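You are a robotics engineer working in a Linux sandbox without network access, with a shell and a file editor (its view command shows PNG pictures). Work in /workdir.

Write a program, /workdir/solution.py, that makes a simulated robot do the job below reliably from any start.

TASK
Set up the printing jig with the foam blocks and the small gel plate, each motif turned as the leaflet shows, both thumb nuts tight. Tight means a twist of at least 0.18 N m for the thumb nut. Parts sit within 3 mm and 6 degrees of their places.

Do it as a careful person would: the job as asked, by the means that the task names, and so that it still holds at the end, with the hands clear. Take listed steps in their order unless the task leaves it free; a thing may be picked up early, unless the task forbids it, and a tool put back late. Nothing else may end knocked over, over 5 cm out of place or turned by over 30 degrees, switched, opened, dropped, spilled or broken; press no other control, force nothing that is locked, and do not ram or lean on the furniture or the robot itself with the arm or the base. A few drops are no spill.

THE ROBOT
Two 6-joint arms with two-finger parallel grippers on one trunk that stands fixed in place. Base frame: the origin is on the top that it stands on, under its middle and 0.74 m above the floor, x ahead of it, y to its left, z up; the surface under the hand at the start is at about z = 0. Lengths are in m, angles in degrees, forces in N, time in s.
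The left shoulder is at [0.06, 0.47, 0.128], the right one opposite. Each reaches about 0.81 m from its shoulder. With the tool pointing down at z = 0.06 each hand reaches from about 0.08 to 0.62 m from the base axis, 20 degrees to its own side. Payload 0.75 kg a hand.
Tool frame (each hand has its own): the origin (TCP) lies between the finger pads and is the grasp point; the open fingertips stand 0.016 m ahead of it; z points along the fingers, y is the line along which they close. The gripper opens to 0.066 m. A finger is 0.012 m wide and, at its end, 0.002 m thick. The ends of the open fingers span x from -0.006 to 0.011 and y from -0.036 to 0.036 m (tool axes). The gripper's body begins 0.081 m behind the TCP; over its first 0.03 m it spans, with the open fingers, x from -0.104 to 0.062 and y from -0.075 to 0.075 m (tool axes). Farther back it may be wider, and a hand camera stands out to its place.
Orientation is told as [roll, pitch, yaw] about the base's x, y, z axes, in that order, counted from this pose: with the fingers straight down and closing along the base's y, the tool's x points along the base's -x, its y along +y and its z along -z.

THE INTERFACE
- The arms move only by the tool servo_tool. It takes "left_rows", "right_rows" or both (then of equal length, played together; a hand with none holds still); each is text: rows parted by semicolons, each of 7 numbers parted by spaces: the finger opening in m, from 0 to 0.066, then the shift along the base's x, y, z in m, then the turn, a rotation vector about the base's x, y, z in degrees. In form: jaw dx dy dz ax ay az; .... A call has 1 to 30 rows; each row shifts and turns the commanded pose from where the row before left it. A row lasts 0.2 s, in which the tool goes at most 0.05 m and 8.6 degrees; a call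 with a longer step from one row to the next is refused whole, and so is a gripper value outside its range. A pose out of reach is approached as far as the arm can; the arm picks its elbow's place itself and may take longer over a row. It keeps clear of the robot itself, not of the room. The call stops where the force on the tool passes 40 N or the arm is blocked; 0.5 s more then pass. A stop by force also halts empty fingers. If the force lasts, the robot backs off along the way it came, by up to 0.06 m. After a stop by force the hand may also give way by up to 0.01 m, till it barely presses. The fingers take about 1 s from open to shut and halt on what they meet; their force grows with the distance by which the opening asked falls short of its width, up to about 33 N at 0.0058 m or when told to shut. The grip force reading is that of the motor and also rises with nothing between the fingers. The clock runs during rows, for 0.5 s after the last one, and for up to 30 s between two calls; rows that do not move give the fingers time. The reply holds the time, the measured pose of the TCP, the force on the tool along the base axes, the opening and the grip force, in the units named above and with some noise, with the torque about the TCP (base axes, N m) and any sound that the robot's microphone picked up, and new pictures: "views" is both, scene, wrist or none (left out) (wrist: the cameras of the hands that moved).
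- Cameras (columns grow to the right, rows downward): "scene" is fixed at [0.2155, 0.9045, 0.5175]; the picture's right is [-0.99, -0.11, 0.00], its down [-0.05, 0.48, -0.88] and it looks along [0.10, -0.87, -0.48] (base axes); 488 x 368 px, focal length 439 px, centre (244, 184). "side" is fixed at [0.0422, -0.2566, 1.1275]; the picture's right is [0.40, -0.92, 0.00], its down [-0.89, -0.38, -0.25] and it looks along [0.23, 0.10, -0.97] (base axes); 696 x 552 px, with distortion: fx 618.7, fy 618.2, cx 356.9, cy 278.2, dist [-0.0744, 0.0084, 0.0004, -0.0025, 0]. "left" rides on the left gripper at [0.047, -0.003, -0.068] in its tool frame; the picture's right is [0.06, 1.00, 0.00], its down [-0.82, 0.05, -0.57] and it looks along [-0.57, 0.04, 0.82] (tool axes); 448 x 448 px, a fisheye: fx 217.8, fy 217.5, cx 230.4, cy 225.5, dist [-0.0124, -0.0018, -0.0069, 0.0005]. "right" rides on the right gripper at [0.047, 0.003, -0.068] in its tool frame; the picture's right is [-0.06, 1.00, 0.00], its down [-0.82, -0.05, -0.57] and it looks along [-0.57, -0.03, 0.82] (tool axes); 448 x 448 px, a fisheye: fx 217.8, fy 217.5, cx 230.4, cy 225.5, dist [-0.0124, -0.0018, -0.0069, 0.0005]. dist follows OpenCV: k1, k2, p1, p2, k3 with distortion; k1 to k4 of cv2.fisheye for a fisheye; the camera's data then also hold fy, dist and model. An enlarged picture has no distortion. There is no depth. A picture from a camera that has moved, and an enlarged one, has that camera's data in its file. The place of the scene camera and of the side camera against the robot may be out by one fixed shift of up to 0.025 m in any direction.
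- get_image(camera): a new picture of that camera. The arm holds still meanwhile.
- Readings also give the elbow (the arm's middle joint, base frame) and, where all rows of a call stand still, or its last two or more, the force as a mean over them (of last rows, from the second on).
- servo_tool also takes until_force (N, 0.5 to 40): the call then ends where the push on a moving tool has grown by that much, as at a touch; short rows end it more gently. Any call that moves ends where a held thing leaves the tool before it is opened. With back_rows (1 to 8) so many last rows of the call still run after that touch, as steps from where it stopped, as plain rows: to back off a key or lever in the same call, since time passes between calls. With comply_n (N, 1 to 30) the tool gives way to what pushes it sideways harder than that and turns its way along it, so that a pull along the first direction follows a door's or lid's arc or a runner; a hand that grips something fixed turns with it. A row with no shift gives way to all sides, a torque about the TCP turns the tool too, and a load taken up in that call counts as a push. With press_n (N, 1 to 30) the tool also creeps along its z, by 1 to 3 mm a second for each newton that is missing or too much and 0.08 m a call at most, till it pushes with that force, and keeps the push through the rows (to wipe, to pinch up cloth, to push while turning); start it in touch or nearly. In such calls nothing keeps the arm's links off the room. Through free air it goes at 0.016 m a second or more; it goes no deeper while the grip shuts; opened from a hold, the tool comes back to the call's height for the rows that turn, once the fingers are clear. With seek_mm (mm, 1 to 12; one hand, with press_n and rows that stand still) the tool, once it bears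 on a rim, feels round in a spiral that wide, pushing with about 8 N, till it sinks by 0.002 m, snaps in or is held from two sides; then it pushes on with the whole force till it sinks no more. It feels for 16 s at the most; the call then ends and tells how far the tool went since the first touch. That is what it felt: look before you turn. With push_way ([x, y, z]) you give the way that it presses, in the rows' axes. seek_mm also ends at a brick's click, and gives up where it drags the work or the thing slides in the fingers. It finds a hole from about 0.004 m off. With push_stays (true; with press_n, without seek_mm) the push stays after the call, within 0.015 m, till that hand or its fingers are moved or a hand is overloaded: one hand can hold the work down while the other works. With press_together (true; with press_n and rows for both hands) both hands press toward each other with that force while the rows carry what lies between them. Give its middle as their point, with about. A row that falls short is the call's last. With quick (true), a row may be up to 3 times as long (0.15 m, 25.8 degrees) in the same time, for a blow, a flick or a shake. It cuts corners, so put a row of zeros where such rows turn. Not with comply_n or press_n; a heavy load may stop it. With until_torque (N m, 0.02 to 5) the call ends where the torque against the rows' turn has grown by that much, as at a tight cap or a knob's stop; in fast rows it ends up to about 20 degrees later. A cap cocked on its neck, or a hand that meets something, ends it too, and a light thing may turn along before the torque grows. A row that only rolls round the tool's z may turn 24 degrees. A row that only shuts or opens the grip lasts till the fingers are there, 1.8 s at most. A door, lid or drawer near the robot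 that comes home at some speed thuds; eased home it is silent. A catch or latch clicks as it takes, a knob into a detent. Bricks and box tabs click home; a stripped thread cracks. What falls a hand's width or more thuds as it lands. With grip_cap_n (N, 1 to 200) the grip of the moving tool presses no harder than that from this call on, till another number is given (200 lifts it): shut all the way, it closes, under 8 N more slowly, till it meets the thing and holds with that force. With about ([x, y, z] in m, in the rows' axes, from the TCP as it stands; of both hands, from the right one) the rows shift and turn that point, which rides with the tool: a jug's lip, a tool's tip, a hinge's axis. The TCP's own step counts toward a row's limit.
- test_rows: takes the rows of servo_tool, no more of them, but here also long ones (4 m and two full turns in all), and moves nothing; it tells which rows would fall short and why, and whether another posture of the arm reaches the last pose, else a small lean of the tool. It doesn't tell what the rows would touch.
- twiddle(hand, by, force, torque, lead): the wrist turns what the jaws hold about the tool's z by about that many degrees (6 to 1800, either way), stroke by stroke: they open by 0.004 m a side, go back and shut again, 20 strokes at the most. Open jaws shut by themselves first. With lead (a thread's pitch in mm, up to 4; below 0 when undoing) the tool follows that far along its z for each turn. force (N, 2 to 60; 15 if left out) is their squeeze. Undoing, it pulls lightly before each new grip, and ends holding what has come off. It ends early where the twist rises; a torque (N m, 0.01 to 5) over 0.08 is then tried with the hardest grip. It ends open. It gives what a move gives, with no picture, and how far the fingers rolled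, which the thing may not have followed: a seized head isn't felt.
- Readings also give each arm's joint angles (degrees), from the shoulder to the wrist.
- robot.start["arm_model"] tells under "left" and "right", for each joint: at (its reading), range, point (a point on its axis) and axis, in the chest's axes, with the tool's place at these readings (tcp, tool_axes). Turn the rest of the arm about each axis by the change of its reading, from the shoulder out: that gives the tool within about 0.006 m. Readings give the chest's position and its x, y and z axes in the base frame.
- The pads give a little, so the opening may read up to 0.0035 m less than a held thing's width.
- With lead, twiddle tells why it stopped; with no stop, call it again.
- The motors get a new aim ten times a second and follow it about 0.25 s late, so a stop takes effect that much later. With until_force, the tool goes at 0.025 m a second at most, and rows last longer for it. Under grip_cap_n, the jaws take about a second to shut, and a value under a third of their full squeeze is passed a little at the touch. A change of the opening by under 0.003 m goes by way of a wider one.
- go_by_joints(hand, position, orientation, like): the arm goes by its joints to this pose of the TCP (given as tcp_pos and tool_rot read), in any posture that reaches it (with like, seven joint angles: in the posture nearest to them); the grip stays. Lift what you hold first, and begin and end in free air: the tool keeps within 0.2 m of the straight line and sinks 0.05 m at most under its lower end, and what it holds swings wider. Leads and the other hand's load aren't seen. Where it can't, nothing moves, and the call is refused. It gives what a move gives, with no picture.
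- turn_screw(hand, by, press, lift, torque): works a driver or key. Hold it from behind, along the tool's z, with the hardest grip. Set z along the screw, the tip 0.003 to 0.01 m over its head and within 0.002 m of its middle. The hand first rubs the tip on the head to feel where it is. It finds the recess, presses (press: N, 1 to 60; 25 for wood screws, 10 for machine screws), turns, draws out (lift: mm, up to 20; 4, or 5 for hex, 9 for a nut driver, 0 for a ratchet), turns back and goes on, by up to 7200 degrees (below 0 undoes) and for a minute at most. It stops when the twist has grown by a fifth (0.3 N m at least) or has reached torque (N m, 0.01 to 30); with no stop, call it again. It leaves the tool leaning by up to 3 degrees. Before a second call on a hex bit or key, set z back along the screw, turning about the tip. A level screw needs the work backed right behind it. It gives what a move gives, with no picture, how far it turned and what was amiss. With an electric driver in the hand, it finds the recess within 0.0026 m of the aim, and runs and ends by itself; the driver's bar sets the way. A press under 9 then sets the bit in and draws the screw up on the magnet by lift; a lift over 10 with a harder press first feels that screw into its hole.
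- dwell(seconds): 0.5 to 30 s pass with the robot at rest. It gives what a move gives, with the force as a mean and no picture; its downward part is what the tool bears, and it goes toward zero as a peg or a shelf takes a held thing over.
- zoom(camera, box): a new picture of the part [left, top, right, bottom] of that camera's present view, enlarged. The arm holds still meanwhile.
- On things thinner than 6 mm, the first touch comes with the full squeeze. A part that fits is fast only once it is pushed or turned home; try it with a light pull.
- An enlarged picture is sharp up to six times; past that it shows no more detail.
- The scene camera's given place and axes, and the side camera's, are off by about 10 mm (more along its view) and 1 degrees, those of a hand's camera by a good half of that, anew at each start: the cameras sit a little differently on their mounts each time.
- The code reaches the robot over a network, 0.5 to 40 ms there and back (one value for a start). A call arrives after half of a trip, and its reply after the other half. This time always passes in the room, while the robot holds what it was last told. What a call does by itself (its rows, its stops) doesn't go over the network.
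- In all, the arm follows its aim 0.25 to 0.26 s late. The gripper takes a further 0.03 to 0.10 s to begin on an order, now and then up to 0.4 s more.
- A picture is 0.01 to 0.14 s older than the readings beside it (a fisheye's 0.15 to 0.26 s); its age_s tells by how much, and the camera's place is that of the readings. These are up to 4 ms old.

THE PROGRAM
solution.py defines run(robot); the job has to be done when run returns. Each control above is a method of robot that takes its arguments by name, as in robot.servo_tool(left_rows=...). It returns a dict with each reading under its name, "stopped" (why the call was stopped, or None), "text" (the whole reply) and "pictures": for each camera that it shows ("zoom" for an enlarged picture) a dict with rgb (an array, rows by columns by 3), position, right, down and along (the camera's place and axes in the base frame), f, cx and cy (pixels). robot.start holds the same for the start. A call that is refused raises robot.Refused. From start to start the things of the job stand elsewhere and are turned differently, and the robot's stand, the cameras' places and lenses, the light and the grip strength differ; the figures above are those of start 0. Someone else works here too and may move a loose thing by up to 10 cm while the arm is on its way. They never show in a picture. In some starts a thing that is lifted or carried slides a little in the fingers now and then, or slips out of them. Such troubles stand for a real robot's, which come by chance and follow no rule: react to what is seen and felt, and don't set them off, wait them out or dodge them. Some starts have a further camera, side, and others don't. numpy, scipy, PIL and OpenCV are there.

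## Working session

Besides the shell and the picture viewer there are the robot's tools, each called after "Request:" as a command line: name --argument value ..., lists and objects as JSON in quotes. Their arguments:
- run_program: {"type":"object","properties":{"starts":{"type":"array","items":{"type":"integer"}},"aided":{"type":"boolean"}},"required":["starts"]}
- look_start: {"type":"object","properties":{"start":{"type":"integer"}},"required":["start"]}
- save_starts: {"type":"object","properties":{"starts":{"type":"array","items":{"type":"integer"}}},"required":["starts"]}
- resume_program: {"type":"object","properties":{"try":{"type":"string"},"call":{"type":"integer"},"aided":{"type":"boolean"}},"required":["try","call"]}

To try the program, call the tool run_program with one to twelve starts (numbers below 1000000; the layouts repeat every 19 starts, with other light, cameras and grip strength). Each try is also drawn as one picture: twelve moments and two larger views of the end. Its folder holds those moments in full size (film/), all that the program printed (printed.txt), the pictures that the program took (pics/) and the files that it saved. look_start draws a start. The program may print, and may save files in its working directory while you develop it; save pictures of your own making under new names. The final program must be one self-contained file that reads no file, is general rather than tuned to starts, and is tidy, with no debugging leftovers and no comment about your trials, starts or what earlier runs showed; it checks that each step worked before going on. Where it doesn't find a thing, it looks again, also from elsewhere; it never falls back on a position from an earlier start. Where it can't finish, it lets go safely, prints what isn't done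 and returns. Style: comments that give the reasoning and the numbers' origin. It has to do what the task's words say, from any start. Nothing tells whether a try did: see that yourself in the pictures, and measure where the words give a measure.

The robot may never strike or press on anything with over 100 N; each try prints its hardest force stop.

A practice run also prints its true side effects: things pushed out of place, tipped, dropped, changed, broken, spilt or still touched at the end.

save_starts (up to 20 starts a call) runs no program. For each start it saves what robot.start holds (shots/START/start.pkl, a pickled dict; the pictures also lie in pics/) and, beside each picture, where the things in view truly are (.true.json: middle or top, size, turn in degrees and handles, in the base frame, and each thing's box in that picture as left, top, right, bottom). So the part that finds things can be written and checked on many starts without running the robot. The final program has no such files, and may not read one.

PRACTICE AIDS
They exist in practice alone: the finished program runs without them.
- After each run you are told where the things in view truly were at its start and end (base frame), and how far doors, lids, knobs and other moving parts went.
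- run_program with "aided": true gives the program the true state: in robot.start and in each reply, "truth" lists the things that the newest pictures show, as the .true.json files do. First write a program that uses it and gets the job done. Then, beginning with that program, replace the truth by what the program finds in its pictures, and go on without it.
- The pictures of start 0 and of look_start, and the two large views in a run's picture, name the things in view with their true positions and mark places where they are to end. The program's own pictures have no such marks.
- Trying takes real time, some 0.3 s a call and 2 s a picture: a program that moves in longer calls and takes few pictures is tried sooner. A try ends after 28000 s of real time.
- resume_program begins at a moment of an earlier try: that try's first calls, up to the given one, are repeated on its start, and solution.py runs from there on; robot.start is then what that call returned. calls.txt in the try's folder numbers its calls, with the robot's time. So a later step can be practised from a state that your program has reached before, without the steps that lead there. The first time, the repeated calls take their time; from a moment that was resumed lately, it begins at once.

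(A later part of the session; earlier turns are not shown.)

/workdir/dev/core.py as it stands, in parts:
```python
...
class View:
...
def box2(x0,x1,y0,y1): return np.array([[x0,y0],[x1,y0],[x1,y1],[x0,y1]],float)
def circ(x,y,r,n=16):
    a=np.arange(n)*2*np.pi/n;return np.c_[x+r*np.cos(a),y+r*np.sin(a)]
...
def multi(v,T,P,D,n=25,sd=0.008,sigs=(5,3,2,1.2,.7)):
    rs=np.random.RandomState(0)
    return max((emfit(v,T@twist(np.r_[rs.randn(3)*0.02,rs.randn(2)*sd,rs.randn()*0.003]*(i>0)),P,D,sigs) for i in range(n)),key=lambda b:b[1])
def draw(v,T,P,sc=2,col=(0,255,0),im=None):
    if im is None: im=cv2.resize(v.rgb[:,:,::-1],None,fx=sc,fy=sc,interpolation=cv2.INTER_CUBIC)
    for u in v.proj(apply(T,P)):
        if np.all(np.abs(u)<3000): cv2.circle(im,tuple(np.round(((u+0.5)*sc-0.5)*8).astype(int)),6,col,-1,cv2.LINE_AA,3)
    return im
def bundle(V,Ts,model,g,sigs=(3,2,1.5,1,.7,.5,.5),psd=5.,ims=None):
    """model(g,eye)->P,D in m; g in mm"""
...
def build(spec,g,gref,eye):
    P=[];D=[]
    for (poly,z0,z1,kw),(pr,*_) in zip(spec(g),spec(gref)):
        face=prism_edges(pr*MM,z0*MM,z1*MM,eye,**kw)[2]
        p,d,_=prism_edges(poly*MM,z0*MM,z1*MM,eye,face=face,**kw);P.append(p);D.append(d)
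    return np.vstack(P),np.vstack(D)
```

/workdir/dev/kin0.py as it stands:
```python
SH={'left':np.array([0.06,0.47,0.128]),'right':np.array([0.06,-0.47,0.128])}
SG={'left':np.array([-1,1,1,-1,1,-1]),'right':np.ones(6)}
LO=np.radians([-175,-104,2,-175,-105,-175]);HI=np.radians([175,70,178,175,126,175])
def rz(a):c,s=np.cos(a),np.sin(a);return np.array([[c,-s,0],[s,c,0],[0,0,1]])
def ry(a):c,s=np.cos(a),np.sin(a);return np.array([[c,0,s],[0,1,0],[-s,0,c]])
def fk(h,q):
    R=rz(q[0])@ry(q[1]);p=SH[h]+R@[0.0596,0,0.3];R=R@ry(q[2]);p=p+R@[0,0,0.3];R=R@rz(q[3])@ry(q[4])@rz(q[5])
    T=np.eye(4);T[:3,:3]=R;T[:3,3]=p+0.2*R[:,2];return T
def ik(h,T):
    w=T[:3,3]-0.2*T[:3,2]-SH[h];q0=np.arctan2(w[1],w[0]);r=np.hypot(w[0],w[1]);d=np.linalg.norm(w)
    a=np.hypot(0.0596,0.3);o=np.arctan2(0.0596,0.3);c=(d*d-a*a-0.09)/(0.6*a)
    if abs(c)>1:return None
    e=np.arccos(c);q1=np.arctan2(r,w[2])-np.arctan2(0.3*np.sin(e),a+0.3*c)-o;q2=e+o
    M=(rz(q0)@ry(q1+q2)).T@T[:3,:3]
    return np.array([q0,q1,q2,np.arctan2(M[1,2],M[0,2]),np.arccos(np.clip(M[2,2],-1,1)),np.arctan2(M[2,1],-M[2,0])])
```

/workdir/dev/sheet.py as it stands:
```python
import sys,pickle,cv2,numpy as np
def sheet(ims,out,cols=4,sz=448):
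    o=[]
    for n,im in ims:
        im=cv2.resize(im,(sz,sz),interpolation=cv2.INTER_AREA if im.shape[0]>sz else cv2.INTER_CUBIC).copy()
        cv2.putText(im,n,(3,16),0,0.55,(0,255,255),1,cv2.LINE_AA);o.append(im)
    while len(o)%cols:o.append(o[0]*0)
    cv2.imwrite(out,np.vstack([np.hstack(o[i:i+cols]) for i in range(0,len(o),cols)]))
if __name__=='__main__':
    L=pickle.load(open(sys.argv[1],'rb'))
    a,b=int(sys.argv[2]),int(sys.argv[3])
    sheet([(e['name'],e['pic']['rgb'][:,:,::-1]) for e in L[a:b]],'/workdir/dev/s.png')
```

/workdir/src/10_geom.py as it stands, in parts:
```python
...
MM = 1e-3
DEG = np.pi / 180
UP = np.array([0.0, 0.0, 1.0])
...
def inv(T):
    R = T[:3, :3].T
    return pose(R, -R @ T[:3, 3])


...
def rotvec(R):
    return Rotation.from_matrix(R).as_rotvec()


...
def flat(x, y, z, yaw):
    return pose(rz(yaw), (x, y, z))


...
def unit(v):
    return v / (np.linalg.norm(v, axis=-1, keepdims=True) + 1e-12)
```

```bash
cd /workdir; cat > dev/fr1.py <<'E'
exec(open('/workdir/dev/core.py').read())
exec(open('dev/kin0.py').read())
R0=np.diag([-1.,1,-1])
def jac(h,q):
    T=fk(h,q);return np.array([np.r_[(fk(h,q+e*1e-6)[:3,3]-T[:3,3]),rotvec(fk(h,q+e*1e-6)[:3,:3]@T[:3,:3].T)]/1e-6 for e in np.eye(6)]).T
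def meas(h,r):
    q=np.radians(np.array(r[h+'_joint angles'])[[0,1,3,4,5,6]])*SG[h];T=fk(h,q);J=jac(h,q)
    R=Rotation.from_euler('xyz',r[h+'_tool_rot'],degrees=True).as_matrix()@R0
    e=np.r_[r[h+'_tcp_pos']-T[:3,3],rotvec(R@T[:3,:3].T)];w=np.r_[[1/1e-4]*3,[1/(.05*DEG)]*3]
    return q+np.linalg.lstsq(np.vstack([J*w[:,None],np.eye(6)/(.04*DEG)]),np.r_[e*w,np.zeros(6)],rcond=None)[0],J
def pot(h,q):
    R=rz(q[0])@ry(q[1]);e=R@[0.0596,0,0.3];R=R@ry(q[2]);w=e+R@[0,0,0.3];T=fk(h,q)
    g=w+T[:3,:3]@[-0.01,0,0.08]
    return 9.81*(0.8*e[2]/2+0.75*(e[2]+w[2])/2+0.9*g[2])
def tau(h,q): return np.array([-(pot(h,q+e*1e-5)-pot(h,q))/1e-5 for e in np.eye(6)])
def load(s,h,run='009'):
    D=[]
    for tag,cmd,r in pickle.load(open(f'runs/{run}_start{s}/data.pkl','rb')):
        q,J=meas(h,r);D.append(dict(tag=tag,c=cmd[h],q=q,t=J.T@np.r_[r[h+'_ft_force'],r[h+'_moment']],g=tau(h,q),clock=r['clock']))
    return D
if __name__=='__main__':
  for s in(5,6):
    for h in('left','right'):
      D=load(s,h)
      if s==5:
        for d in D[:10]: print(d['tag'],(d['q']-d['c'])/DEG,d['t'])
      D=D[10:];E=np.array([d['q']-d['c'] for d in D])/DEG;Tq=np.array([d['t'] for d in D]);G=np.array([d['g'] for d in D]);dq=np.diff([d['q'] for d in D],axis=0)/DEG
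      for j in range(6):
        A=np.c_[np.ones(len(E)),Tq[:,j],G[:,j]];x=np.linalg.lstsq(A,E[:,j],rcond=None)[0];m=np.abs(dq[:,j])>.15;sg=np.sign(dq[m,j]);g=G[1:][m,j]
        B=np.c_[np.ones(m.sum()),g,-sg,-sg*np.abs(g)];y=np.linalg.lstsq(B,E[1:][m,j],rcond=None)[0]
        print(s,h,j,'e~[1,tau,g]',x,'sd %.3f'%np.std(A@x-E[:,j]),'| moved [1,g,-s,-s|g|]',y,'sd %.3f'%np.std(B@y-E[1:][m,j]),'g range',G[:,j].min().round(1),G[:,j].max().round(1))
E
python3 dev/fr1.py
```

```text
start [ 0.02  0.04 -0.06 -0.03  0.05  0.04] [ 0.31 -0.14 -0.23  0.14 -0.09 -0.01]
('zero', 1, 0) [ 0.02  0.07 -0.09 -0.04  0.14  0.04] [-0.2   0.16  0.52 -0.12  0.23  0.02]
('home', 10, 2) [-0.19 -0.22 -0.07 -0.37  0.49  0.31] [-0.21 -0.22 -2.17 -0.13 -1.21 -0.06]
('wig', 2, 2) [ 0.13 -1.02 -0.14 -0.47  0.4   0.31] [-0.42 -0.48 -0.44 -0.36 -0.05 -0.04]
('wig', 4, 2) [ 0.46  0.11  0.5  -0.18  0.45  0.5 ] [0.3  0.87 1.   0.33 0.24 0.06]
gbj [-0.3   0.06  0.12 -0.17 -0.36 -0.28] [-0.22 -0.57 -0.97 -0.26 -0.34 -0.07]
gbj [-0.28  0.13  0.19 -0.07 -0.34 -0.22] [-0.28 -0.84 -1.08 -0.35 -0.25 -0.12]
('zero', 1, 2) [-0.26  0.15  0.21 -0.08 -0.32 -0.21] [-0.28 -0.67 -0.89 -0.29 -0.22 -0.07]
('wig', 2, 2) [-0.51  0.21  0.12 -0.2  -0.25 -0.39] [-0.14 -0.78 -0.79 -0.13 -0.09 -0.04]
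('wig', 4, 2) [ 0.09  0.98  0.98  0.07 -0.02  0.07] [-0.08  1.03  0.47  0.09 -0.21  0.07]
5 left 0 e~[1,tau,g] [-0.01  0.67  0.  ] sd 0.264 | moved [1,g,-s,-s|g|] [-0.02  0.    0.29  0.  ] sd 0.148 g range -0.0 -0.0
5 left 1 e~[1,tau,g] [0.18 0.36 0.08] sd 0.459 | moved [1,g,-s,-s|g|] [-0.03  0.15  0.17  0.08] sd 0.152 g range 2.4 6.8
5 left 2 e~[1,tau,g] [-1.07  0.23  0.43] sd 0.195 | moved [1,g,-s,-s|g|] [-0.87  0.38 -0.03  0.12] sd 0.158 g range 2.9 3.8
5 left 3 e~[1,tau,g] [0.03 0.16 0.92] sd 0.189 | moved [1,g,-s,-s|g|] [0.04 0.92 0.1  0.16] sd 0.142 g range -0.3 0.3
5 left 4 e~[1,tau,g] [ 0.1  -0.    0.35] sd 0.185 | moved [1,g,-s,-s|g|] [0.1  0.29 0.07 0.03] sd 0.158 g range -0.3 0.2
5 left 5 e~[1,tau,g] [0.06 2.56 1.17] sd 0.255 | moved [1,g,-s,-s|g|] [ 0.05  0.82  0.22 -1.27] sd 0.229 g range -0.0 0.0
start [ 0.   -0.05  0.1  -0.   -0.09  0.02] [-0.43 -0.11 -0.32 -0.19 -0.22 -0.01]
('zero', 1, 0) [ 0.02 -0.05  0.24 -0.01 -0.36  0.02] [-0.23 -0.75 -1.91 -0.05 -1.09  0.03]
('home', 10, 2) [-0.08  0.21 -0.79  0.55  0.77 -0.18] [-0.04 -0.07 -2.21 -0.01 -1.3   0.08]
('wig', 2, 2) [-0.47 -1.03 -0.55  0.13  0.63 -0.6 ] [-0.36 -0.62 -0.92 -0.35 -0.23 -0.1 ]
('wig', 4, 2) [-0.25  0.04  0.22  0.91  0.66 -0.68] [ 0.55  1.02  0.69  0.49 -0.08  0.09]
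gbj [-0.26  0.03  0.19  0.9   0.64 -0.68] [0.16 1.38 1.11 0.27 0.03 0.11]
gbj [-0.28  0.2   0.03 -0.09 -0.24 -0.49] [ 0.13 -0.78 -1.01 -0.07 -0.28 -0.06]
('zero', 1, 2) [-0.25  0.23  0.11 -0.11 -0.21 -0.37] [-0.2  -0.82 -0.84 -0.27 -0.13 -0.07]
('wig', 2, 2) [-0.35  0.07  0.52 -0.02 -0.52 -0.29] [-0.51 -0.5  -0.8  -0.39 -0.28 -0.08]
('wig', 4, 2) [-0.03  1.19  0.91 -0.08  0.27  0.03] [ 0.26  0.9   0.58  0.3  -0.06  0.07]
5 right 0 e~[1,tau,g] [-0.01  0.54  0.  ] sd 0.241 | moved [1,g,-s,-s|g|] [0.   0.   0.26 0.  ] sd 0.134 g range -0.0 -0.0
5 right 1 e~[1,tau,g] [0.02 0.37 0.13] sd 0.459 | moved [1,g,-s,-s|g|] [-0.3   0.22  0.11  0.09] sd 0.160 g range 2.8 6.7
5 right 2 e~[1,tau,g] [ 2.19  0.23 -0.49] sd 0.233 | moved [1,g,-s,-s|g|] [ 2.41 -0.54 -0.12  0.14] sd 0.183 g range 3.1 3.7
5 right 3 e~[1,tau,g] [0.04 0.14 0.81] sd 0.178 | moved [1,g,-s,-s|g|] [0.05 0.59 0.1  0.16] sd 0.135 g range -0.2 0.3
5 right 4 e~[1,tau,g] [-0.02  0.01  1.26] sd 0.194 | moved [1,g,-s,-s|g|] [-0.02  1.18  0.07  0.07] sd 0.179 g range -0.2 0.4
5 right 5 e~[1,tau,g] [-0.02  3.05  2.79] sd 0.223 | moved [1,g,-s,-s|g|] [-0.04  0.6   0.2   2.  ] sd 0.195 g range -0.0 0.0
6 left 0 e~[1,tau,g] [-0.05  0.49  0.  ] sd 0.226 | moved [1,g,-s,-s|g|] [-0.04  0.    0.23  0.  ] sd 0.131 g range -0.0 -0.0
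6 left 1 e~[1,tau,g] [0.11 0.47 0.09] sd 0.446 | moved [1,g,-s,-s|g|] [-0.    0.13  0.15  0.07] sd 0.152 g range 2.2 7.6
6 left 2 e~[1,tau,g] [-1.16  0.22  0.54] sd 0.222 | moved [1,g,-s,-s|g|] [-0.47  0.34  0.45 -0.04] sd 0.184 g range 2.8 3.7
6 left 3 e~[1,tau,g] [0.04 0.24 0.43] sd 0.155 | moved [1,g,-s,-s|g|] [0.05 0.38 0.09 0.14] sd 0.119 g range -0.3 0.2
6 left 4 e~[1,tau,g] [-0.14 -0.02  0.27] sd 0.226 | moved [1,g,-s,-s|g|] [-0.15  0.24  0.08  0.1 ] sd 0.212 g range -0.4 0.3
6 left 5 e~[1,tau,g] [-0.07  3.37 -0.54] sd 0.216 | moved [1,g,-s,-s|g|] [-0.08 -0.83  0.28  0.08] sd 0.210 g range -0.0 0.0
6 right 0 e~[1,tau,g] [-0.08  0.57  0.  ] sd 0.287 | moved [1,g,-s,-s|g|] [-0.07  0.    0.3   0.  ] sd 0.143 g range -0.0 -0.0
6 right 1 e~[1,tau,g] [0.35 0.42 0.06] sd 0.439 | moved [1,g,-s,-s|g|] [0.13 0.13 0.2  0.07] sd 0.131 g range 1.6 8.0
6 right 2 e~[1,tau,g] [-0.2  0.2  0.2] sd 0.200 | moved [1,g,-s,-s|g|] [ 0.14  0.11  0.35 -0.01] sd 0.166 g range 3.2 3.7
6 right 3 e~[1,tau,g] [-0.01  0.12  0.83] sd 0.185 | moved [1,g,-s,-s|g|] [-0.01  0.81  0.04  0.24] sd 0.162 g range -0.2 0.4
6 right 4 e~[1,tau,g] [-0.02  0.02  0.52] sd 0.195 | moved [1,g,-s,-s|g|] [-0.03  0.46  0.09 -0.05] sd 0.176 g range -0.3 0.4
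6 right 5 e~[1,tau,g] [-0.07  3.28  1.66] sd 0.226 | moved [1,g,-s,-s|g|] [-0.06  2.    0.34 -2.69] sd 0.228 g range -0.0 0.0
```

```bash
cd /workdir; sed -n 12,16p runs/009_start5/calls.txt | cut -c1-260; cat > dev/fr2.py <<'E'
exec(open('/workdir/dev/fr1.py').read().split("if __name__")[0])
s,h=6,'right';D=load(s,h)[10:]
for i in range(33,67):
    d=D[i];p=D[i-1]
    print('%-16s'%str(d['tag']),'dc',(d['c']-p['c'])/DEG,'dq',(d['q']-p['q'])/DEG,'e',(d['q']-d['c'])/DEG)
E
python3 dev/fr2.py | sed 's/  */ /g' | cut -c1-170
```

```text
12 17.9 s servo_tool
13 18.6 s servo_tool
14 19.8 s servo_tool
15 21.1 s servo_tool
16 21.9 s servo_tool
('big', 12, 1) dc [ -8.91 -13.06 15.47 14.45 -0.78 43.01] dq [ -8.33 -12.19 15.42 14.42 -1.1 42.78] e [ 0.29 1.33 0.05 -0.13 -0.07 -0.61]
('small', 1, 3) dc [ 0.26 -1.99 -0.95 -1.06 0.9 -1.16] dq [-0.01 -1.84 -0.42 -0.77 1.08 -0.16] e [0.02 1.48 0.58 0.17 0.12 0.4 ]
('small', 1, 3) dc [ 0.62 -0.4 0.97 -0.41 0.53 1.7 ] dq [ 0.49 -0.68 0.59 -0.77 0.14 1.36] e [-0.11 1.2 0.2 -0.2 -0.26 0.05]
('small', 3, 3) dc [ 0.18 1.97 0.18 0.72 0.44 -1.36] dq [ 0.23 0.91 0.24 0.69 0.39 -0.68] e [-0.07 0.14 0.26 -0.22 -0.31 0.73]
('small', 1, 0) dc [-0.93 0.23 0.12 0.78 -1.19 -0.53] dq [-0.32 0.43 0.05 0.78 -0.83 -0.92] e [ 0.54 0.33 0.19 -0.22 0.05 0.34]
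('small', 1, 0) dc [ 0.71 0.05 0.08 -0.48 0.56 0.88] dq [-0. 0.1 0.28 -0.02 0.17 0.01] e [-0.17 0.39 0.39 0.24 -0.34 -0.53]
('small', 3, 0) dc [-1.05 -2.05 -1.32 0.99 -1.54 0.59] dq [-0.34 -1.04 -0.66 0.45 -1.27 1.1 ] e [ 0.54 1.4 1.05 -0.29 -0.07 -0.02]
('small', 3, 0) dc [-0.31 -0.1 -0.18 0.58 1.07 0.76] dq [-0.53 -0.17 -0.36 0.78 1.01 0.5 ] e [ 0.33 1.33 0.87 -0.09 -0.13 -0.27]
('small', 3, 0) dc [ 0.73 -0.05 -0.04 0.11 0.14 -0.86] dq [ 0.08 -0.04 -0.08 -0. 0.17 -0.19] e [-0.33 1.34 0.83 -0.2 -0.1 0.39]
('small', 1, 1) dc [ 0.07 -0.07 0.75 -0.55 -0.65 -0.11] dq [ 0.08 0.01 0. -0.41 -0.19 -0.12] e [-0.32 1.42 0.08 -0.07 0.36 0.38]
('small', 3, 1) dc [-1.38 -0.56 0.44 2.29 -1.27 2.68] dq [-0.67 -0.49 0.26 2.02 -1.25 2.04] e [ 0.38 1.49 -0.1 -0.34 0.39 -0.26]
('big', 11, 1) dc [-12.9 -9.46 17.42 10.46 -12.76 16.51] dq [-12.98 -9.89 17.68 10.59 -13.12 16.27] e [ 0.3 1.06 0.16 -0.21 0.03 -0.51]
('small', 3, 3) dc [ 1.03 1.9 -1.06 0.75 1.37 0.59] dq [ 0.41 1.05 -0.41 0.72 1.33 0.91] e [-0.33 0.2 0.8 -0.24 -0. -0.18]
('small', 3, 0) dc [-1.41 -2.23 -0.54 -1.49 1.16 -2.53] dq [-0.62 -1.28 -0.48 -1.33 0.99 -1.89] e [ 0.46 1.15 0.86 -0.08 -0.17 0.46]
('small', 3, 3) dc [ 0.74 1.86 0.81 0.56 -0.72 0.99] dq [ 0.02 0.86 0.07 0.34 -0.47 -0.09] e [-0.26 0.14 0.12 -0.3 0.07 -0.62]
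('small', 1, 3) dc [ 0.64 -2.46 -1.11 -1.58 -0.88 2.18] dq [ 0.6 -1.44 -0.68 -1.41 -0.35 2.8 ] e [-0.3 1.15 0.55 -0.13 0.59 -0.01]
('small', 1, 1) dc [-0.79 -0.04 -0.13 -0.22 -0.13 0.14] dq [-0.22 -0.22 -0.03 -0.39 -0.49 -0.1 ] e [ 0.28 0.97 0.66 -0.3 0.24 -0.25]
('small', 3, 0) dc [ 0.84 1.92 -0.14 1.12 -0.52 0.48] dq [ 0.33 1.18 -0. 1.28 -0.73 0.68] e [-0.24 0.23 0.8 -0.14 0.02 -0.05]
('small', 3, 0) dc [ 0.16 -1.91 -0.11 -0.68 -0.19 0.33] dq [ 0.11 -1.08 -0.1 -0.58 -0.07 0.42] e [-0.29 1.05 0.81 -0.04 0.13 0.04]
('small', 1, 0) dc [-0.72 1.83 0.8 0.55 0.64 0.17] dq [ 0. 0.83 0.27 0.58 0.48 -0.03] e [ 0.42 0.05 0.28 -0.02 -0.02 -0.17]
('small', 1, 3) dc [ 1.54 0.53 1.15 -1.38 -1.9 1.8 ] dq [ 0.78 0.55 1.25 -1.32 -1.77 1.5 ] e [-0.33 0.07 0.37 0.05 0.1 -0.47]
('small', 2, 0) dc [ 0.75 0.39 0.87 -2.24 -2.3 -3.08] dq [ 0.88 0.51 0.52 -2.3 -1.92 -2.18] e [-0.2 0.2 0.02 -0.01 0.49 0.43]
('big', 13, 1) dc [ 20.63 14.22 -20.6 -21.79 -9.29 -3.12] dq [ 20.45 14.17 -19.4 -21.49 -9.71 -3.41] e [-0.39 0.14 1.23 0.28 0.08 0.14]
('small', 3, 1) dc [0.88 0.28 0.89 1.47 2.14 1.56] dq [0.89 0.47 0.01 1.21 1.83 1.02] e [-0.37 0.34 0.35 0.02 -0.24 -0.4 ]
('small', 1, 1) dc [ 0.07 -1.84 -0.78 0.05 -0.57 -0.91] dq [ 0.06 -0.49 -0.44 0.11 -0.03 -0.29] e [-0.38 1.69 0.69 0.07 0.3 0.22]
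('small', 3, 0) dc [ 0.22 -0.23 0.84 -0.74 1.16 1.01] dq [ 0.32 -0.39 0.18 -0.92 0.81 0.67] e [-0.29 1.53 0.02 -0.11 -0.06 -0.12]
('small', 1, 3) dc [ 1.04 2.1 -1.07 -1.07 1.54 1.7 ] dq [ 1.09 0.93 -0.13 -0.81 1.53 1.49] e [-0.23 0.36 0.96 0.15 -0.07 -0.33]
('small', 1, 1) dc [-0.74 -1.93 -0.19 0.69 -0.74 0.21] dq [ 0.02 -0.55 -0.43 0.43 -0.32 0.22] e [ 0.53 1.74 0.72 -0.11 0.34 -0.32]
('small', 3, 0) dc [ 1.64 2.69 -1.19 -3.05 2.38 -3.09] dq [ 0.74 1.33 -0.8 -2.79 1.7 -2.38] e [-0.37 0.39 1.11 0.15 -0.34 0.39]
('small', 1, 1) dc [ 0.28 0.09 0.81 0.62 0.34 -0.21] dq [ 0.25 0.04 0.2 0.55 0.51 -0.53] e [-0.4 0.33 0.5 0.08 -0.17 0.07]
('small', 2, 3) dc [0.77 0.54 0.58 2.36 2.19 3.19] dq [0.79 0.49 0.37 2.23 2.35 2.52] e [-0.38 0.28 0.28 -0.04 -0.01 -0.61]
('small', 1, 1) dc [ 0.23 0.14 -1.03 0.54 -1.13 -1.35] dq [ 0.28 0.17 -0.08 0.38 -0.95 -0.22] e [-0.33 0.31 1.23 -0.2 0.17 0.52]
('small', 3, 3) dc [-0.77 0.14 -0.09 -0.87 -0.44 -0.54] dq [-0.14 0.14 -0.22 -0.45 -0.61 -1.09] e [ 0.3 0.31 1.1 0.21 0. -0.02]
('big', 10, 1) dc [ 3.57 6.65 -13.52 -0.1 35.71 42.67] dq [ 3. 6.84 -13.79 -0.34 35.51 42.2 ] e [-0.27 0.5 0.83 -0.03 -0.2 -0.49]
```

```bash
cd /workdir; cat > dev/fr3.py <<'E'
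exec(open('/workdir/dev/fr1.py').read().split("if __name__")[0])
RR=[];MM_=[];TG=[];DQ=[];TQ=[]
for s in(5,6):
  for h in('left','right'):
    D=load(s,h)[10:];E=np.array([d['q']-d['c'] for d in D])[1:]/DEG;G=np.array([d['g'] for d in D])[1:];dq=np.diff([d['q'] for d in D],axis=0)/DEG;dc=np.diff([d['c'] for d in D],axis=0)/DEG
    R=np.zeros_like(E)
    for j in range(6):
        sg=np.sign(dc[:,j]);g=G[:,j];m=np.abs(dq[:,j])>.1;B=np.c_[np.ones(len(g)),g,-sg,-sg*np.abs(g)*(j==1)];y=np.linalg.lstsq(B[m],E[m,j],rcond=None)[0];R[:,j]=E[:,j]-B@y
    RR.append(R);TG+=[d['tag'] for d in D[1:]];DQ.append(dc);TQ.append(np.array([d['t'] for d in D])[1:])
R=np.vstack(RR);dc=np.vstack(DQ);TQ=np.vstack(TQ)
print(np.corrcoef(R.T));print('sd',R.std(0))
for lag in(1,2,5,11): print('auto',lag,[round(np.corrcoef(R[lag:,j],R[:-lag,j])[0,1],2) for j in range(6)])
S=R*np.sign(dc)
for kind in('big','small'):
  for n in(1,3):
    for hold in(0,1,3):
        m=np.array([t[0]==kind and (kind=='big' and n==1 or t[1]==n) and t[2]==hold for t in TG])
        if m.any(): print(kind,n,hold,m.sum(),'mean along',S[m].mean(0),'sd',S[m].std(0))
for j in range(6):
    print(j,[ (round(S[m,j].mean(),2),round(S[m,j].std(),2)) for m in [(abs(dc[:,j])>a)&(abs(dc[:,j])<=b) for a,b in((0,.2),(.2,.5),(.5,1),(1,2),(2,4),(4,200))] if m.any()])
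E
python3 dev/fr3.py | sed 's/np.float64//g'
```

```text
[[ 1.   -0.04  0.05 -0.32  0.05  0.52]
 [-0.04  1.   -0.37  0.03  0.18  0.01]
 [ 0.05 -0.37  1.   -0.03 -0.55 -0.01]
 [-0.32  0.03 -0.03  1.    0.01 -0.47]
 [ 0.05  0.18 -0.55  0.01  1.    0.05]
 [ 0.52  0.01 -0.01 -0.47  0.05  1.  ]]
sd [0.14 0.2  0.18 0.14 0.18 0.21]
auto 1 [(0.42), (0.4), (0.47), (0.11), (0.34), (0.2)]
auto 2 [(0.26), (0.22), (0.28), (0.03), (0.23), (0.09)]
auto 5 [(0.17), (0.06), (0.11), (0.03), (0.16), (0.06)]
auto 11 [(0.13), (0.04), (0.07), (0.03), (0.12), (-0.02)]
big 1 1 84 mean along [-0.01  0.01 -0.07 -0.01  0.02 -0.07] sd [0.14 0.17 0.16 0.15 0.16 0.2 ]
small 1 0 122 mean along [-0.01 -0.01 -0.   -0.03 -0.07 -0.04] sd [0.15 0.23 0.2  0.14 0.16 0.19]
small 1 1 158 mean along [ 0.01  0.04  0.03 -0.   -0.    0.  ] sd [0.14 0.23 0.19 0.13 0.18 0.21]
small 1 3 124 mean along [ 0.03  0.05  0.02 -0.01  0.   -0.  ] sd [0.16 0.2  0.18 0.15 0.2  0.21]
small 3 0 136 mean along [-0.05  0.04  0.01 -0.   -0.01  0.02] sd [0.13 0.17 0.17 0.13 0.2  0.18]
small 3 1 140 mean along [-0.01  0.02  0.   -0.01  0.02  0.02] sd [0.14 0.21 0.16 0.15 0.15 0.21]
small 3 3 160 mean along [ 0.02  0.03  0.02  0.02 -0.    0.  ] sd [0.14 0.18 0.17 0.14 0.18 0.21]
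0 [((0.05), (0.14)), ((0.0), (0.14)), ((-0.03), (0.14)), ((-0.01), (0.14)), ((-0.04), (0.13)), ((-0.01), (0.14))]
1 [((0.12), (0.24)), ((0.04), (0.2)), ((-0.01), (0.14)), ((-0.04), (0.15)), ((-0.02), (0.15)), ((-0.01), (0.14))]
2 [((0.09), (0.19)), ((0.01), (0.16)), ((0.0), (0.16)), ((-0.06), (0.18)), ((0.1), (0.13)), ((-0.09), (0.15))]
3 [((0.05), (0.13)), ((0.01), (0.15)), ((-0.0), (0.13)), ((-0.04), (0.14)), ((-0.04), (0.14)), ((-0.03), (0.15))]
4 [((0.02), (0.17)), ((0.02), (0.16)), ((-0.01), (0.17)), ((-0.03), (0.19)), ((-0.02), (0.22)), ((0.01), (0.16))]
5 [((0.09), (0.19)), ((0.04), (0.19)), ((-0.01), (0.19)), ((-0.03), (0.22)), ((-0.04), (0.22)), ((-0.07), (0.2))]
```

```bash
cd /workdir; cat >> dev/fr3.py <<'E'
print('---')
k=0
for s in(5,6):
  for h in('left','right'):
    D=load(s,h)[11:];r=RR[k];k+=1
    C=np.array([jac(h,d['q'])@(x*DEG) for d,x in zip(D,r)])*np.r_[[1e3]*3,[1/DEG]*3]
    print(s,h,'cart sd',C.std(0),'auto1',np.array([np.corrcoef(C[1:,j],C[:-1,j])[0,1] for j in range(6)]),'auto5',np.array([np.corrcoef(C[5:,j],C[:-5,j])[0,1] for j in range(6)]))
    P=np.array([fk(h,d['c'])[:3,3] for d in D])
    for j in range(3):
        st=np.arange(.5,8,.005)*1e-3;a=[abs(np.mean(C[:,j]*np.exp(2j*np.pi*P[:,j]/x))) for x in st];print('   q',j,st[np.argmax(a)]*1e3,round(max(a),2),end='')
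    print()
print(C[30:75,0]);print(C[30:75,1])
d=pickle.load(open('runs/007_start6/data.pkl','rb'))
for e in d[:6]: print(e[0],e[4],e[5],e[3])
E
python3 dev/fr3.py | sed -n '/---/,$p'
```

```text
---
5 left cart sd [0.77 0.77 0.95 0.16 0.2  0.18] auto1 [0.31 0.44 0.4  0.18 0.26 0.15] auto5 [ 0.08  0.18 -0.01 -0.    0.06  0.11]
   q 0 1.0150000000000006 0.12   q 1 2.5050000000000017 0.14   q 2 1.9150000000000014 0.13
5 right cart sd [0.77 0.79 1.31 0.17 0.21 0.16] auto1 [0.5  0.48 0.47 0.23 0.27 0.06] auto5 [ 0.24  0.24  0.14 -0.01  0.06  0.05]
   q 0 1.0800000000000005 0.12   q 1 4.445000000000004 0.11   q 2 1.1400000000000006 0.18
6 left cart sd [0.72 0.77 1.4  0.17 0.21 0.16] auto1 [0.46 0.5  0.45 0.22 0.35 0.07] auto5 [0.14 0.16 0.07 0.11 0.04 0.06]
   q 0 0.6800000000000002 0.11   q 1 2.730000000000002 0.11   q 2 0.535 0.19
6 right cart sd [0.85 0.78 1.06 0.16 0.2  0.18] auto1 [ 0.36  0.38  0.22  0.13 -0.03  0.15] auto5 [ 0.2   0.14 -0.01 -0.06  0.01  0.1 ]
   q 0 1.5850000000000009 0.13   q 1 1.535000000000001 0.12   q 2 0.9650000000000005 0.14
[-1.22 -0.55  0.85 -1.09 -0.12 -0.66 -1.01 -1.28 -1.52 -0.48 -0.08 -0.53  0.    0.23 -0.31 -0.43  0.16 -0.39  0.46  0.13 -0.1  -1.09 -1.1  -0.82 -1.41 -0.03  0.27  0.95 -1.03 -1.24 -0.29
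 -0.89 -0.33 -1.68 -1.17 -0.15 -0.8  -0.65  0.04 -0.88  0.07 -0.59 -1.58 -1.26 -0.4 ]
[ 0.25  0.46  0.99  2.91  1.02  1.53  1.49  1.57  0.94  0.76  0.23  0.07  0.72  0.4   0.26  1.07  0.46  0.59 -0.17  0.95  0.5   1.45  0.2   1.13 -0.66  0.17  0.52  0.86  0.68  1.76 -0.13
 -0.59 -0.33 -1.51  0.03  0.06 -0.04 -0.13 -0.19  0.27  0.02  0.12  0.59  0.24  0.57]
zero 4.3 [0.3299, -0.0519, 0.106] [0.1, 0.3, 2.6]
zero 5.0 [0.3298, -0.052, 0.1058] [0.3, 0.0, 2.5]
zero 5.7 [0.3297, -0.052, 0.1057] [0.9, 0.1, 3.0]
zero 6.4 [0.3296, -0.0524, 0.1053] [0.5, -0.3, 1.6]
zero 7.1 [0.3295, -0.0525, 0.1052] [1.0, 0.2, 2.0]
zero 7.8 [0.3294, -0.0525, 0.105] [0.0, -1.4, 2.1]
```

```bash
cd /workdir
cat > src/20_shapes.py <<'E'

# ---------------------------------------------------------------- the parts
# Sizes are in mm, measured once from close pictures of the parts. Each part's frame has z up.
# The jig's has its origin in the middle of its top face, x to the small pocket, y to the studs.

def rectangle(x0, x1, y0, y1):
    return [(x0, y0), (x1, y0), (x1, y1), (x0, y1)]


def circle(x, y, r, n=24):
    return [(x + r * np.cos(a), y + r * np.sin(a)) for a in np.arange(n) * 2 * np.pi / n]


def mirrored(half):
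    """A whole outline from its right half, which runs upward and begins and ends on x = 0."""
    return half + [(-x, y) for x, y in half[-2:0:-1]]


def turned(outline):
    """An outline turned a quarter turn clockwise."""
    return [(y, -x) for x, y in outline]


class Prism:
    """An upright prism, or a hole of that form, as the edges that a camera would see of it.

    Without creases only its silhouette counts; radius is the rounding of its edges."""

    def __init__(self, corners, bottom, top, step, hole=False, creases=True, foot=True,
                 uprights=False, radius=0.0):
        self.corners = np.array(corners, float) * MM
        self.bottom, self.top, self.radius = bottom * MM, top * MM, radius * MM
        self.hole, self.creases, self.foot, self.uprights = hole, creases, foot, uprights
        sides = np.roll(self.corners, -1, 0) - self.corners
        counts = np.maximum(1, np.round(np.linalg.norm(sides, axis=1) / (step * MM))).astype(int)
        self.side = np.repeat(np.arange(len(sides)), counts)
        share = np.concatenate([(np.arange(n) + 0.5) / n for n in counts])
        self.xy = self.corners[self.side] + share[:, None] * sides[self.side]
        self.along = np.c_[unit(sides), np.zeros(len(sides))]
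        self.normal = np.cross(self.along, UP) * (-1 if hole else 1)
        n = max(2, round((top - bottom) / step))
        self.levels = self.bottom + (self.top - self.bottom) * (np.arange(n) + 0.5) / n

    def edges(self, eye):
        """Points on the edges seen from eye, and the edges' directions there."""
        facing = ((eye[:2] - self.corners) * self.normal[:, :2]).sum(1) > 0
        rows = []
        for z, way, cap_seen in ((self.top, 1, eye[2] > self.top), (self.bottom, -1, eye[2] < self.bottom)):
            use = ((facing | cap_seen) if self.creases else (facing != cap_seen))[self.side]
            P = np.c_[self.xy, np.full(len(self.xy), z)]
            if way < 0:
                use &= self.foot
                if self.hole:  # the floor's edge shows only through the opening
                    at_rim = P + (eye - P) * (self.top - z) / max(eye[2] - z, MM)
                    use &= ((at_rim[:, :2] > self.corners.min(0)) & (at_rim[:, :2] < self.corners.max(0))).all(1)
            rows.append(np.c_[P, self.along[self.side], self.normal[self.side] + way * UP][use])
        if self.uprights:
            for i in np.flatnonzero(facing != np.roll(facing, 1)):
                out = self.normal[i] + self.normal[i - 1]
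                rows.append([np.r_[self.corners[i], z, UP, out] for z in self.levels])
        P, D, out = np.split(np.vstack(rows), 3, axis=1)
        if self.radius:
            across = unit(np.cross(D, eye - P))
            P = P + self.radius * (across * np.sign((across * out).sum(1, keepdims=True)) - out)
        return P, D


class Shape:
    """A part: prisms for its edges, and boxes (x0, x1, y0, y1, z0, z1) for its bulk."""

    def __init__(self, prisms, boxes):
        self.prisms = prisms
        self.boxes = np.array(boxes, float).reshape(-1, 3, 2) * MM
        self.low, self.high = self.boxes[:, :, 0].min(0), self.boxes[:, :, 1].max(0)

    def edges(self, eye):
        P, D = (np.vstack(a) for a in zip(*(p.edges(eye) for p in self.prisms)))
        keep = ~self.hides(P, eye, -1.2 * MM)
        return P[keep], D[keep]

    def hides(self, P, eye, grown):
        """Which of the points this part, grown by so much, hides from eye (all in its frame)."""
        ray = (eye - P)[:, None]
        ray = np.where(np.abs(ray) < 1e-9, 1e-9, ray)
        a = (self.boxes[:, :, 0] - grown - P[:, None]) / ray
        b = (self.boxes[:, :, 1] + grown - P[:, None]) / ray
        enter, leave = np.minimum(a, b).max(2), np.maximum(a, b).min(2)
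        return ((enter < leave) & (leave > 0) & (enter < 1)).any(1)

    def distance(self, P):
        """Distance of points (in its frame) from the part; negative inside it."""
        d = np.maximum(self.boxes[:, :, 0] - P[:, None], P[:, None] - self.boxes[:, :, 1])
        return (np.linalg.norm(np.maximum(d, 0), axis=2) + np.minimum(d.max(2), 0)).min(1)

    def points(self, step=12 * MM):
        """A grid of points over the part's boxes."""
        return np.vstack([grid(box, step) for box in self.boxes])


def grid(box, step):
    axes = [np.linspace(a, b, int(np.ceil((b - a) / step)) + 1) for a, b in box]
    return np.stack(np.meshgrid(*axes), -1).reshape(-1, 3)


BOARD_Z = 6 * MM             # the work board's top over the table
JIG_Z = BOARD_Z + 22 * MM    # the jig's top
DEPTH = 9 * MM               # of both pockets
BIG = (-94.8, 1.75, -71.35, 49.4)
SMALL = (30.15, 86.85, -71.35, 49.4)
STUDS = ((-80, 72), (80, 72))
STUD_TOP = 16 * MM
PLATE = 8 * MM               # the frame's thickness

JIG = Shape(
    [Prism(rectangle(-110, 110, -91, 91), -15, 0, 6),
     Prism(rectangle(*BIG), -9, 0, 4, hole=True), Prism(rectangle(*SMALL), -9, 0, 4, hole=True)],
    [(-110, 110, -91, 91, -22, -9), (-110, 110, -91, BIG[2], -9, 0), (-110, 110, BIG[3], 91, -9, 0),
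     (-110, BIG[0], -91, 91, -9, 0), (BIG[1], SMALL[0], -91, 91, -9, 0), (SMALL[1], 110, -91, 91, -9, 0)]
    + [(x - 3, x + 3, y - 3, y + 3, 0, 16) for x, y in STUDS])
JIG_OUTLINE = Shape([Prism(rectangle(-110, 110, -91, 91), -15, 0, 6, creases=False)], [(-110, 110, -91, 91, -15, 0)])

# The frame's origin is in the middle of its plate's top face; its windows are 2 mm wider than the pockets.
WINDOWS = ((-97.0, 3.6, -73.5, 51.4), (28.0, 88.9, -73.5, 51.4))
FRAME_BOXES = [(-110, 110, -91, -73.5, -7, 0), (-110, 110, 51.4, 91, -7, 0), (-110, -97, -91, 91, -7, 0),
               (3.6, 28, -91, 91, -7, 0), (88.9, 110, -91, 91, -7, 0), (-35, 35, 63, 77, 0, 18)]
FRAME = Shape(
    [Prism(rectangle(-110, 110, -91, 91), -7, 0, 6), Prism(rectangle(-35, 35, 63, 77), 0, 18, 4, radius=0.5, creases=False)]
    + [Prism(rectangle(*w), -7, 0, 5, hole=True) for w in WINDOWS]
    + [Prism(circle(x, y, 3.55, 8), -7, 0, 4, hole=True, foot=False) for x, y in STUDS], FRAME_BOXES)
FRAME_OUTLINE = Shape(
    [Prism(rectangle(-110, 110, -91, 91), -7, 0, 6, creases=False)]
    + [Prism(rectangle(*w), -7, 0, 6, hole=True, creases=False) for w in WINDOWS], FRAME_BOXES)

# The motifs, upright as on the leaflet. A block's origin is in the middle of its coloured sheet.
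MOTIFS = {
    'heart': [mirrored([(0, -14.7), (13.1, 0.4), (14.4, 2.7), (14.7, 5.0), (13.5, 9.2), (11.7, 11.0), (9.7, 12.2),
                        (7.0, 12.5), (4.2, 11.8), (1.2, 9.3), (0, 7.1)])],
    'tree': [mirrored([(0, -15.5), (3.2, -15.5), (3.2, -9.3), (14.5, -9.3), (5.3, 2.1), (9.4, 2.1), (0, 15.6)])],
    'house': [mirrored([(0, -4.2), (2.8, -4.2), (2.8, -14.6), (10.6, -14.6), (10.6, 1.1), (15.6, 1.1), (0, 15.6)])],
    'fish': [turned(mirrored([(0, -15.6), (9.3, -15.6), (2.7, -7.3), (7.1, -2.4), (8.3, 0.7), (8.8, 5.0), (8.2, 7.9),
                              (6.7, 11.2), (4.2, 13.9), (0, 16.5)]))],
    'moon': [turned(mirrored([(0, -12.8), (4.8, -12.0), (9.0, -9.9), (11.9, -7.0), (13.8, -3.9), (14.9, 0), (15.0, 4.0),
                              (14.2, 7.0), (12.3, 10.8), (10.7, 6.5), (8.9, 3.4), (5.2, 0.3), (0, -0.8)]))],
    'boat': [[(-9.4, -14.2), (9.4, -14.2), (15.5, -6.1), (-15.5, -6.1)], [(-8.2, -4.0), (11.3, -4.0), (-8.2, 15.5)]],
}
BLOCK_BOX = [(-20, 20, -20, 20, -20.3, 0)]
SHEET = Prism(rectangle(-19.9, 19.9, -19.9, 19.9), -1.8, 0, 2.5, creases=False)
BLOCKS = {name: Shape([SHEET] + [Prism(m, 0, 1.7, 2.5, creases=False) for m in motif], BLOCK_BOX)
          for name, motif in MOTIFS.items()}

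# The bar's origin is in the middle of its top; the gel plate's is on its carrier, under the clear gel,
# where a darker rectangle shows.
BAR = Shape([Prism(rectangle(-8, 8, -59, 59), -20.5, 0, 2.5, creases=False, uprights=True, radius=1.5)],
            [(-8, 8, -59, 59, -20.5, 0)])
GEL = Shape([Prism(rectangle(-28, 28, -60, 60), -16, 0, 3, creases=False, uprights=True, radius=1.2),
             Prism(rectangle(-26, 26, -58, 58), 0, 0, 3, foot=False)], [(-28, 28, -60, 60, -16, 0)])

# The nut's origin is in the middle of its knob's top; the brass collar is below the knob.
NUT = Shape([Prism(circle(0, 0, 12.6), -10, 0, 2.5, creases=False, uprights=True),
             Prism(circle(0, 0, 6.5, 16), -16, -10, 2.5, creases=False, uprights=True)],
            [(-12, 12, -7, 7, -10, 0), (-7, 7, -12, 12, -10, 0), (-10, 10, -10, 10, -10, 0), (-5, 5, -5, 5, -16, -10)])

E
cat > dev/m_rest.py <<'E'
exec(open('/workdir/dev/core.py').read())
from sheet import sheet
exec(open('src/20_shapes.py').read())
L0={e['name']:e for e in pickle.load(open('runs/006_start0/log.pkl','rb'))}
L5={e['name']:e for e in pickle.load(open('runs/003_start5/log.pkl','rb'))}
A=pickle.load(open('dev/truth.pkl','rb'));ims=[]
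def go(views,spec,g,sig=(3,2,2,1.5,1,1,.7,.7),ms=(10,7,5,3,2,1),sd=.008):
    model=lambda g,gr,eye:build(spec,g,gr,eye);V=[];Ts=[]
    for e,T in views:
        v=View(e['pic']);T0=inv(v.T)@T
        T,sc=multi(v,T0,*model(g,g,inv(T0)[:3,3]),80,sd=sd,sigs=ms);V.append(v);Ts.append(T)
    g1,Ts,sd,rms=bundle(V,Ts,model,g,sigs=sig);print(g1,sd,rms)
    for v,T in zip(V,Ts): ims.append(('',draw(v,T,model(g1,g1,inv(T)[:3,3])[0])))
g0=flat(.368,.436,.006,A[0]['small gel plate']['yaw']*DEG)
go([(L0['gelS'],g0),(L0['gelT'],g0),(L5['gelz'],flat(.383,.29,.022,-87*DEG))],
   lambda g:[(box2(-27.7,27.7,-59.7,59.7),-g[0],0,dict(n=20,crease=False)),(box2(-g[1],g[1],-g[2],g[2]),0,0,dict(n=20,foot=False)),(box2(-g[3],g[3],-g[4],g[4]),0,g[5],dict(n=20,foot=False,crease=False))],[16,25.5,57.5,27,59,6])
nut=lambda g:[(circ(0,0,12.6,24),-g[0],0,dict(n=1,sides=True)),(circ(0,0,g[1],16),0,0,dict(n=1,foot=False))]
go([(L0['nut0'],flat(.505,-.304,.022,0)),(L0['nut1'],flat(.505,-.304,.022,0))],nut,[10,3.3],ms=(25,18,12,7,5,3,2,1.5),sig=(4,3,3,2,2))
sheet(ims,'dev/s.png',3,560)
E
python3 dev/m_rest.py
```

```text
[16.29 24.32 57.75 26.6  58.77  7.16] [0.11 0.02 0.03 0.03 0.03 0.07] 0.4663327276648465
[10.61  3.33] [0.12 0.05] 1.1635838578369533
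```

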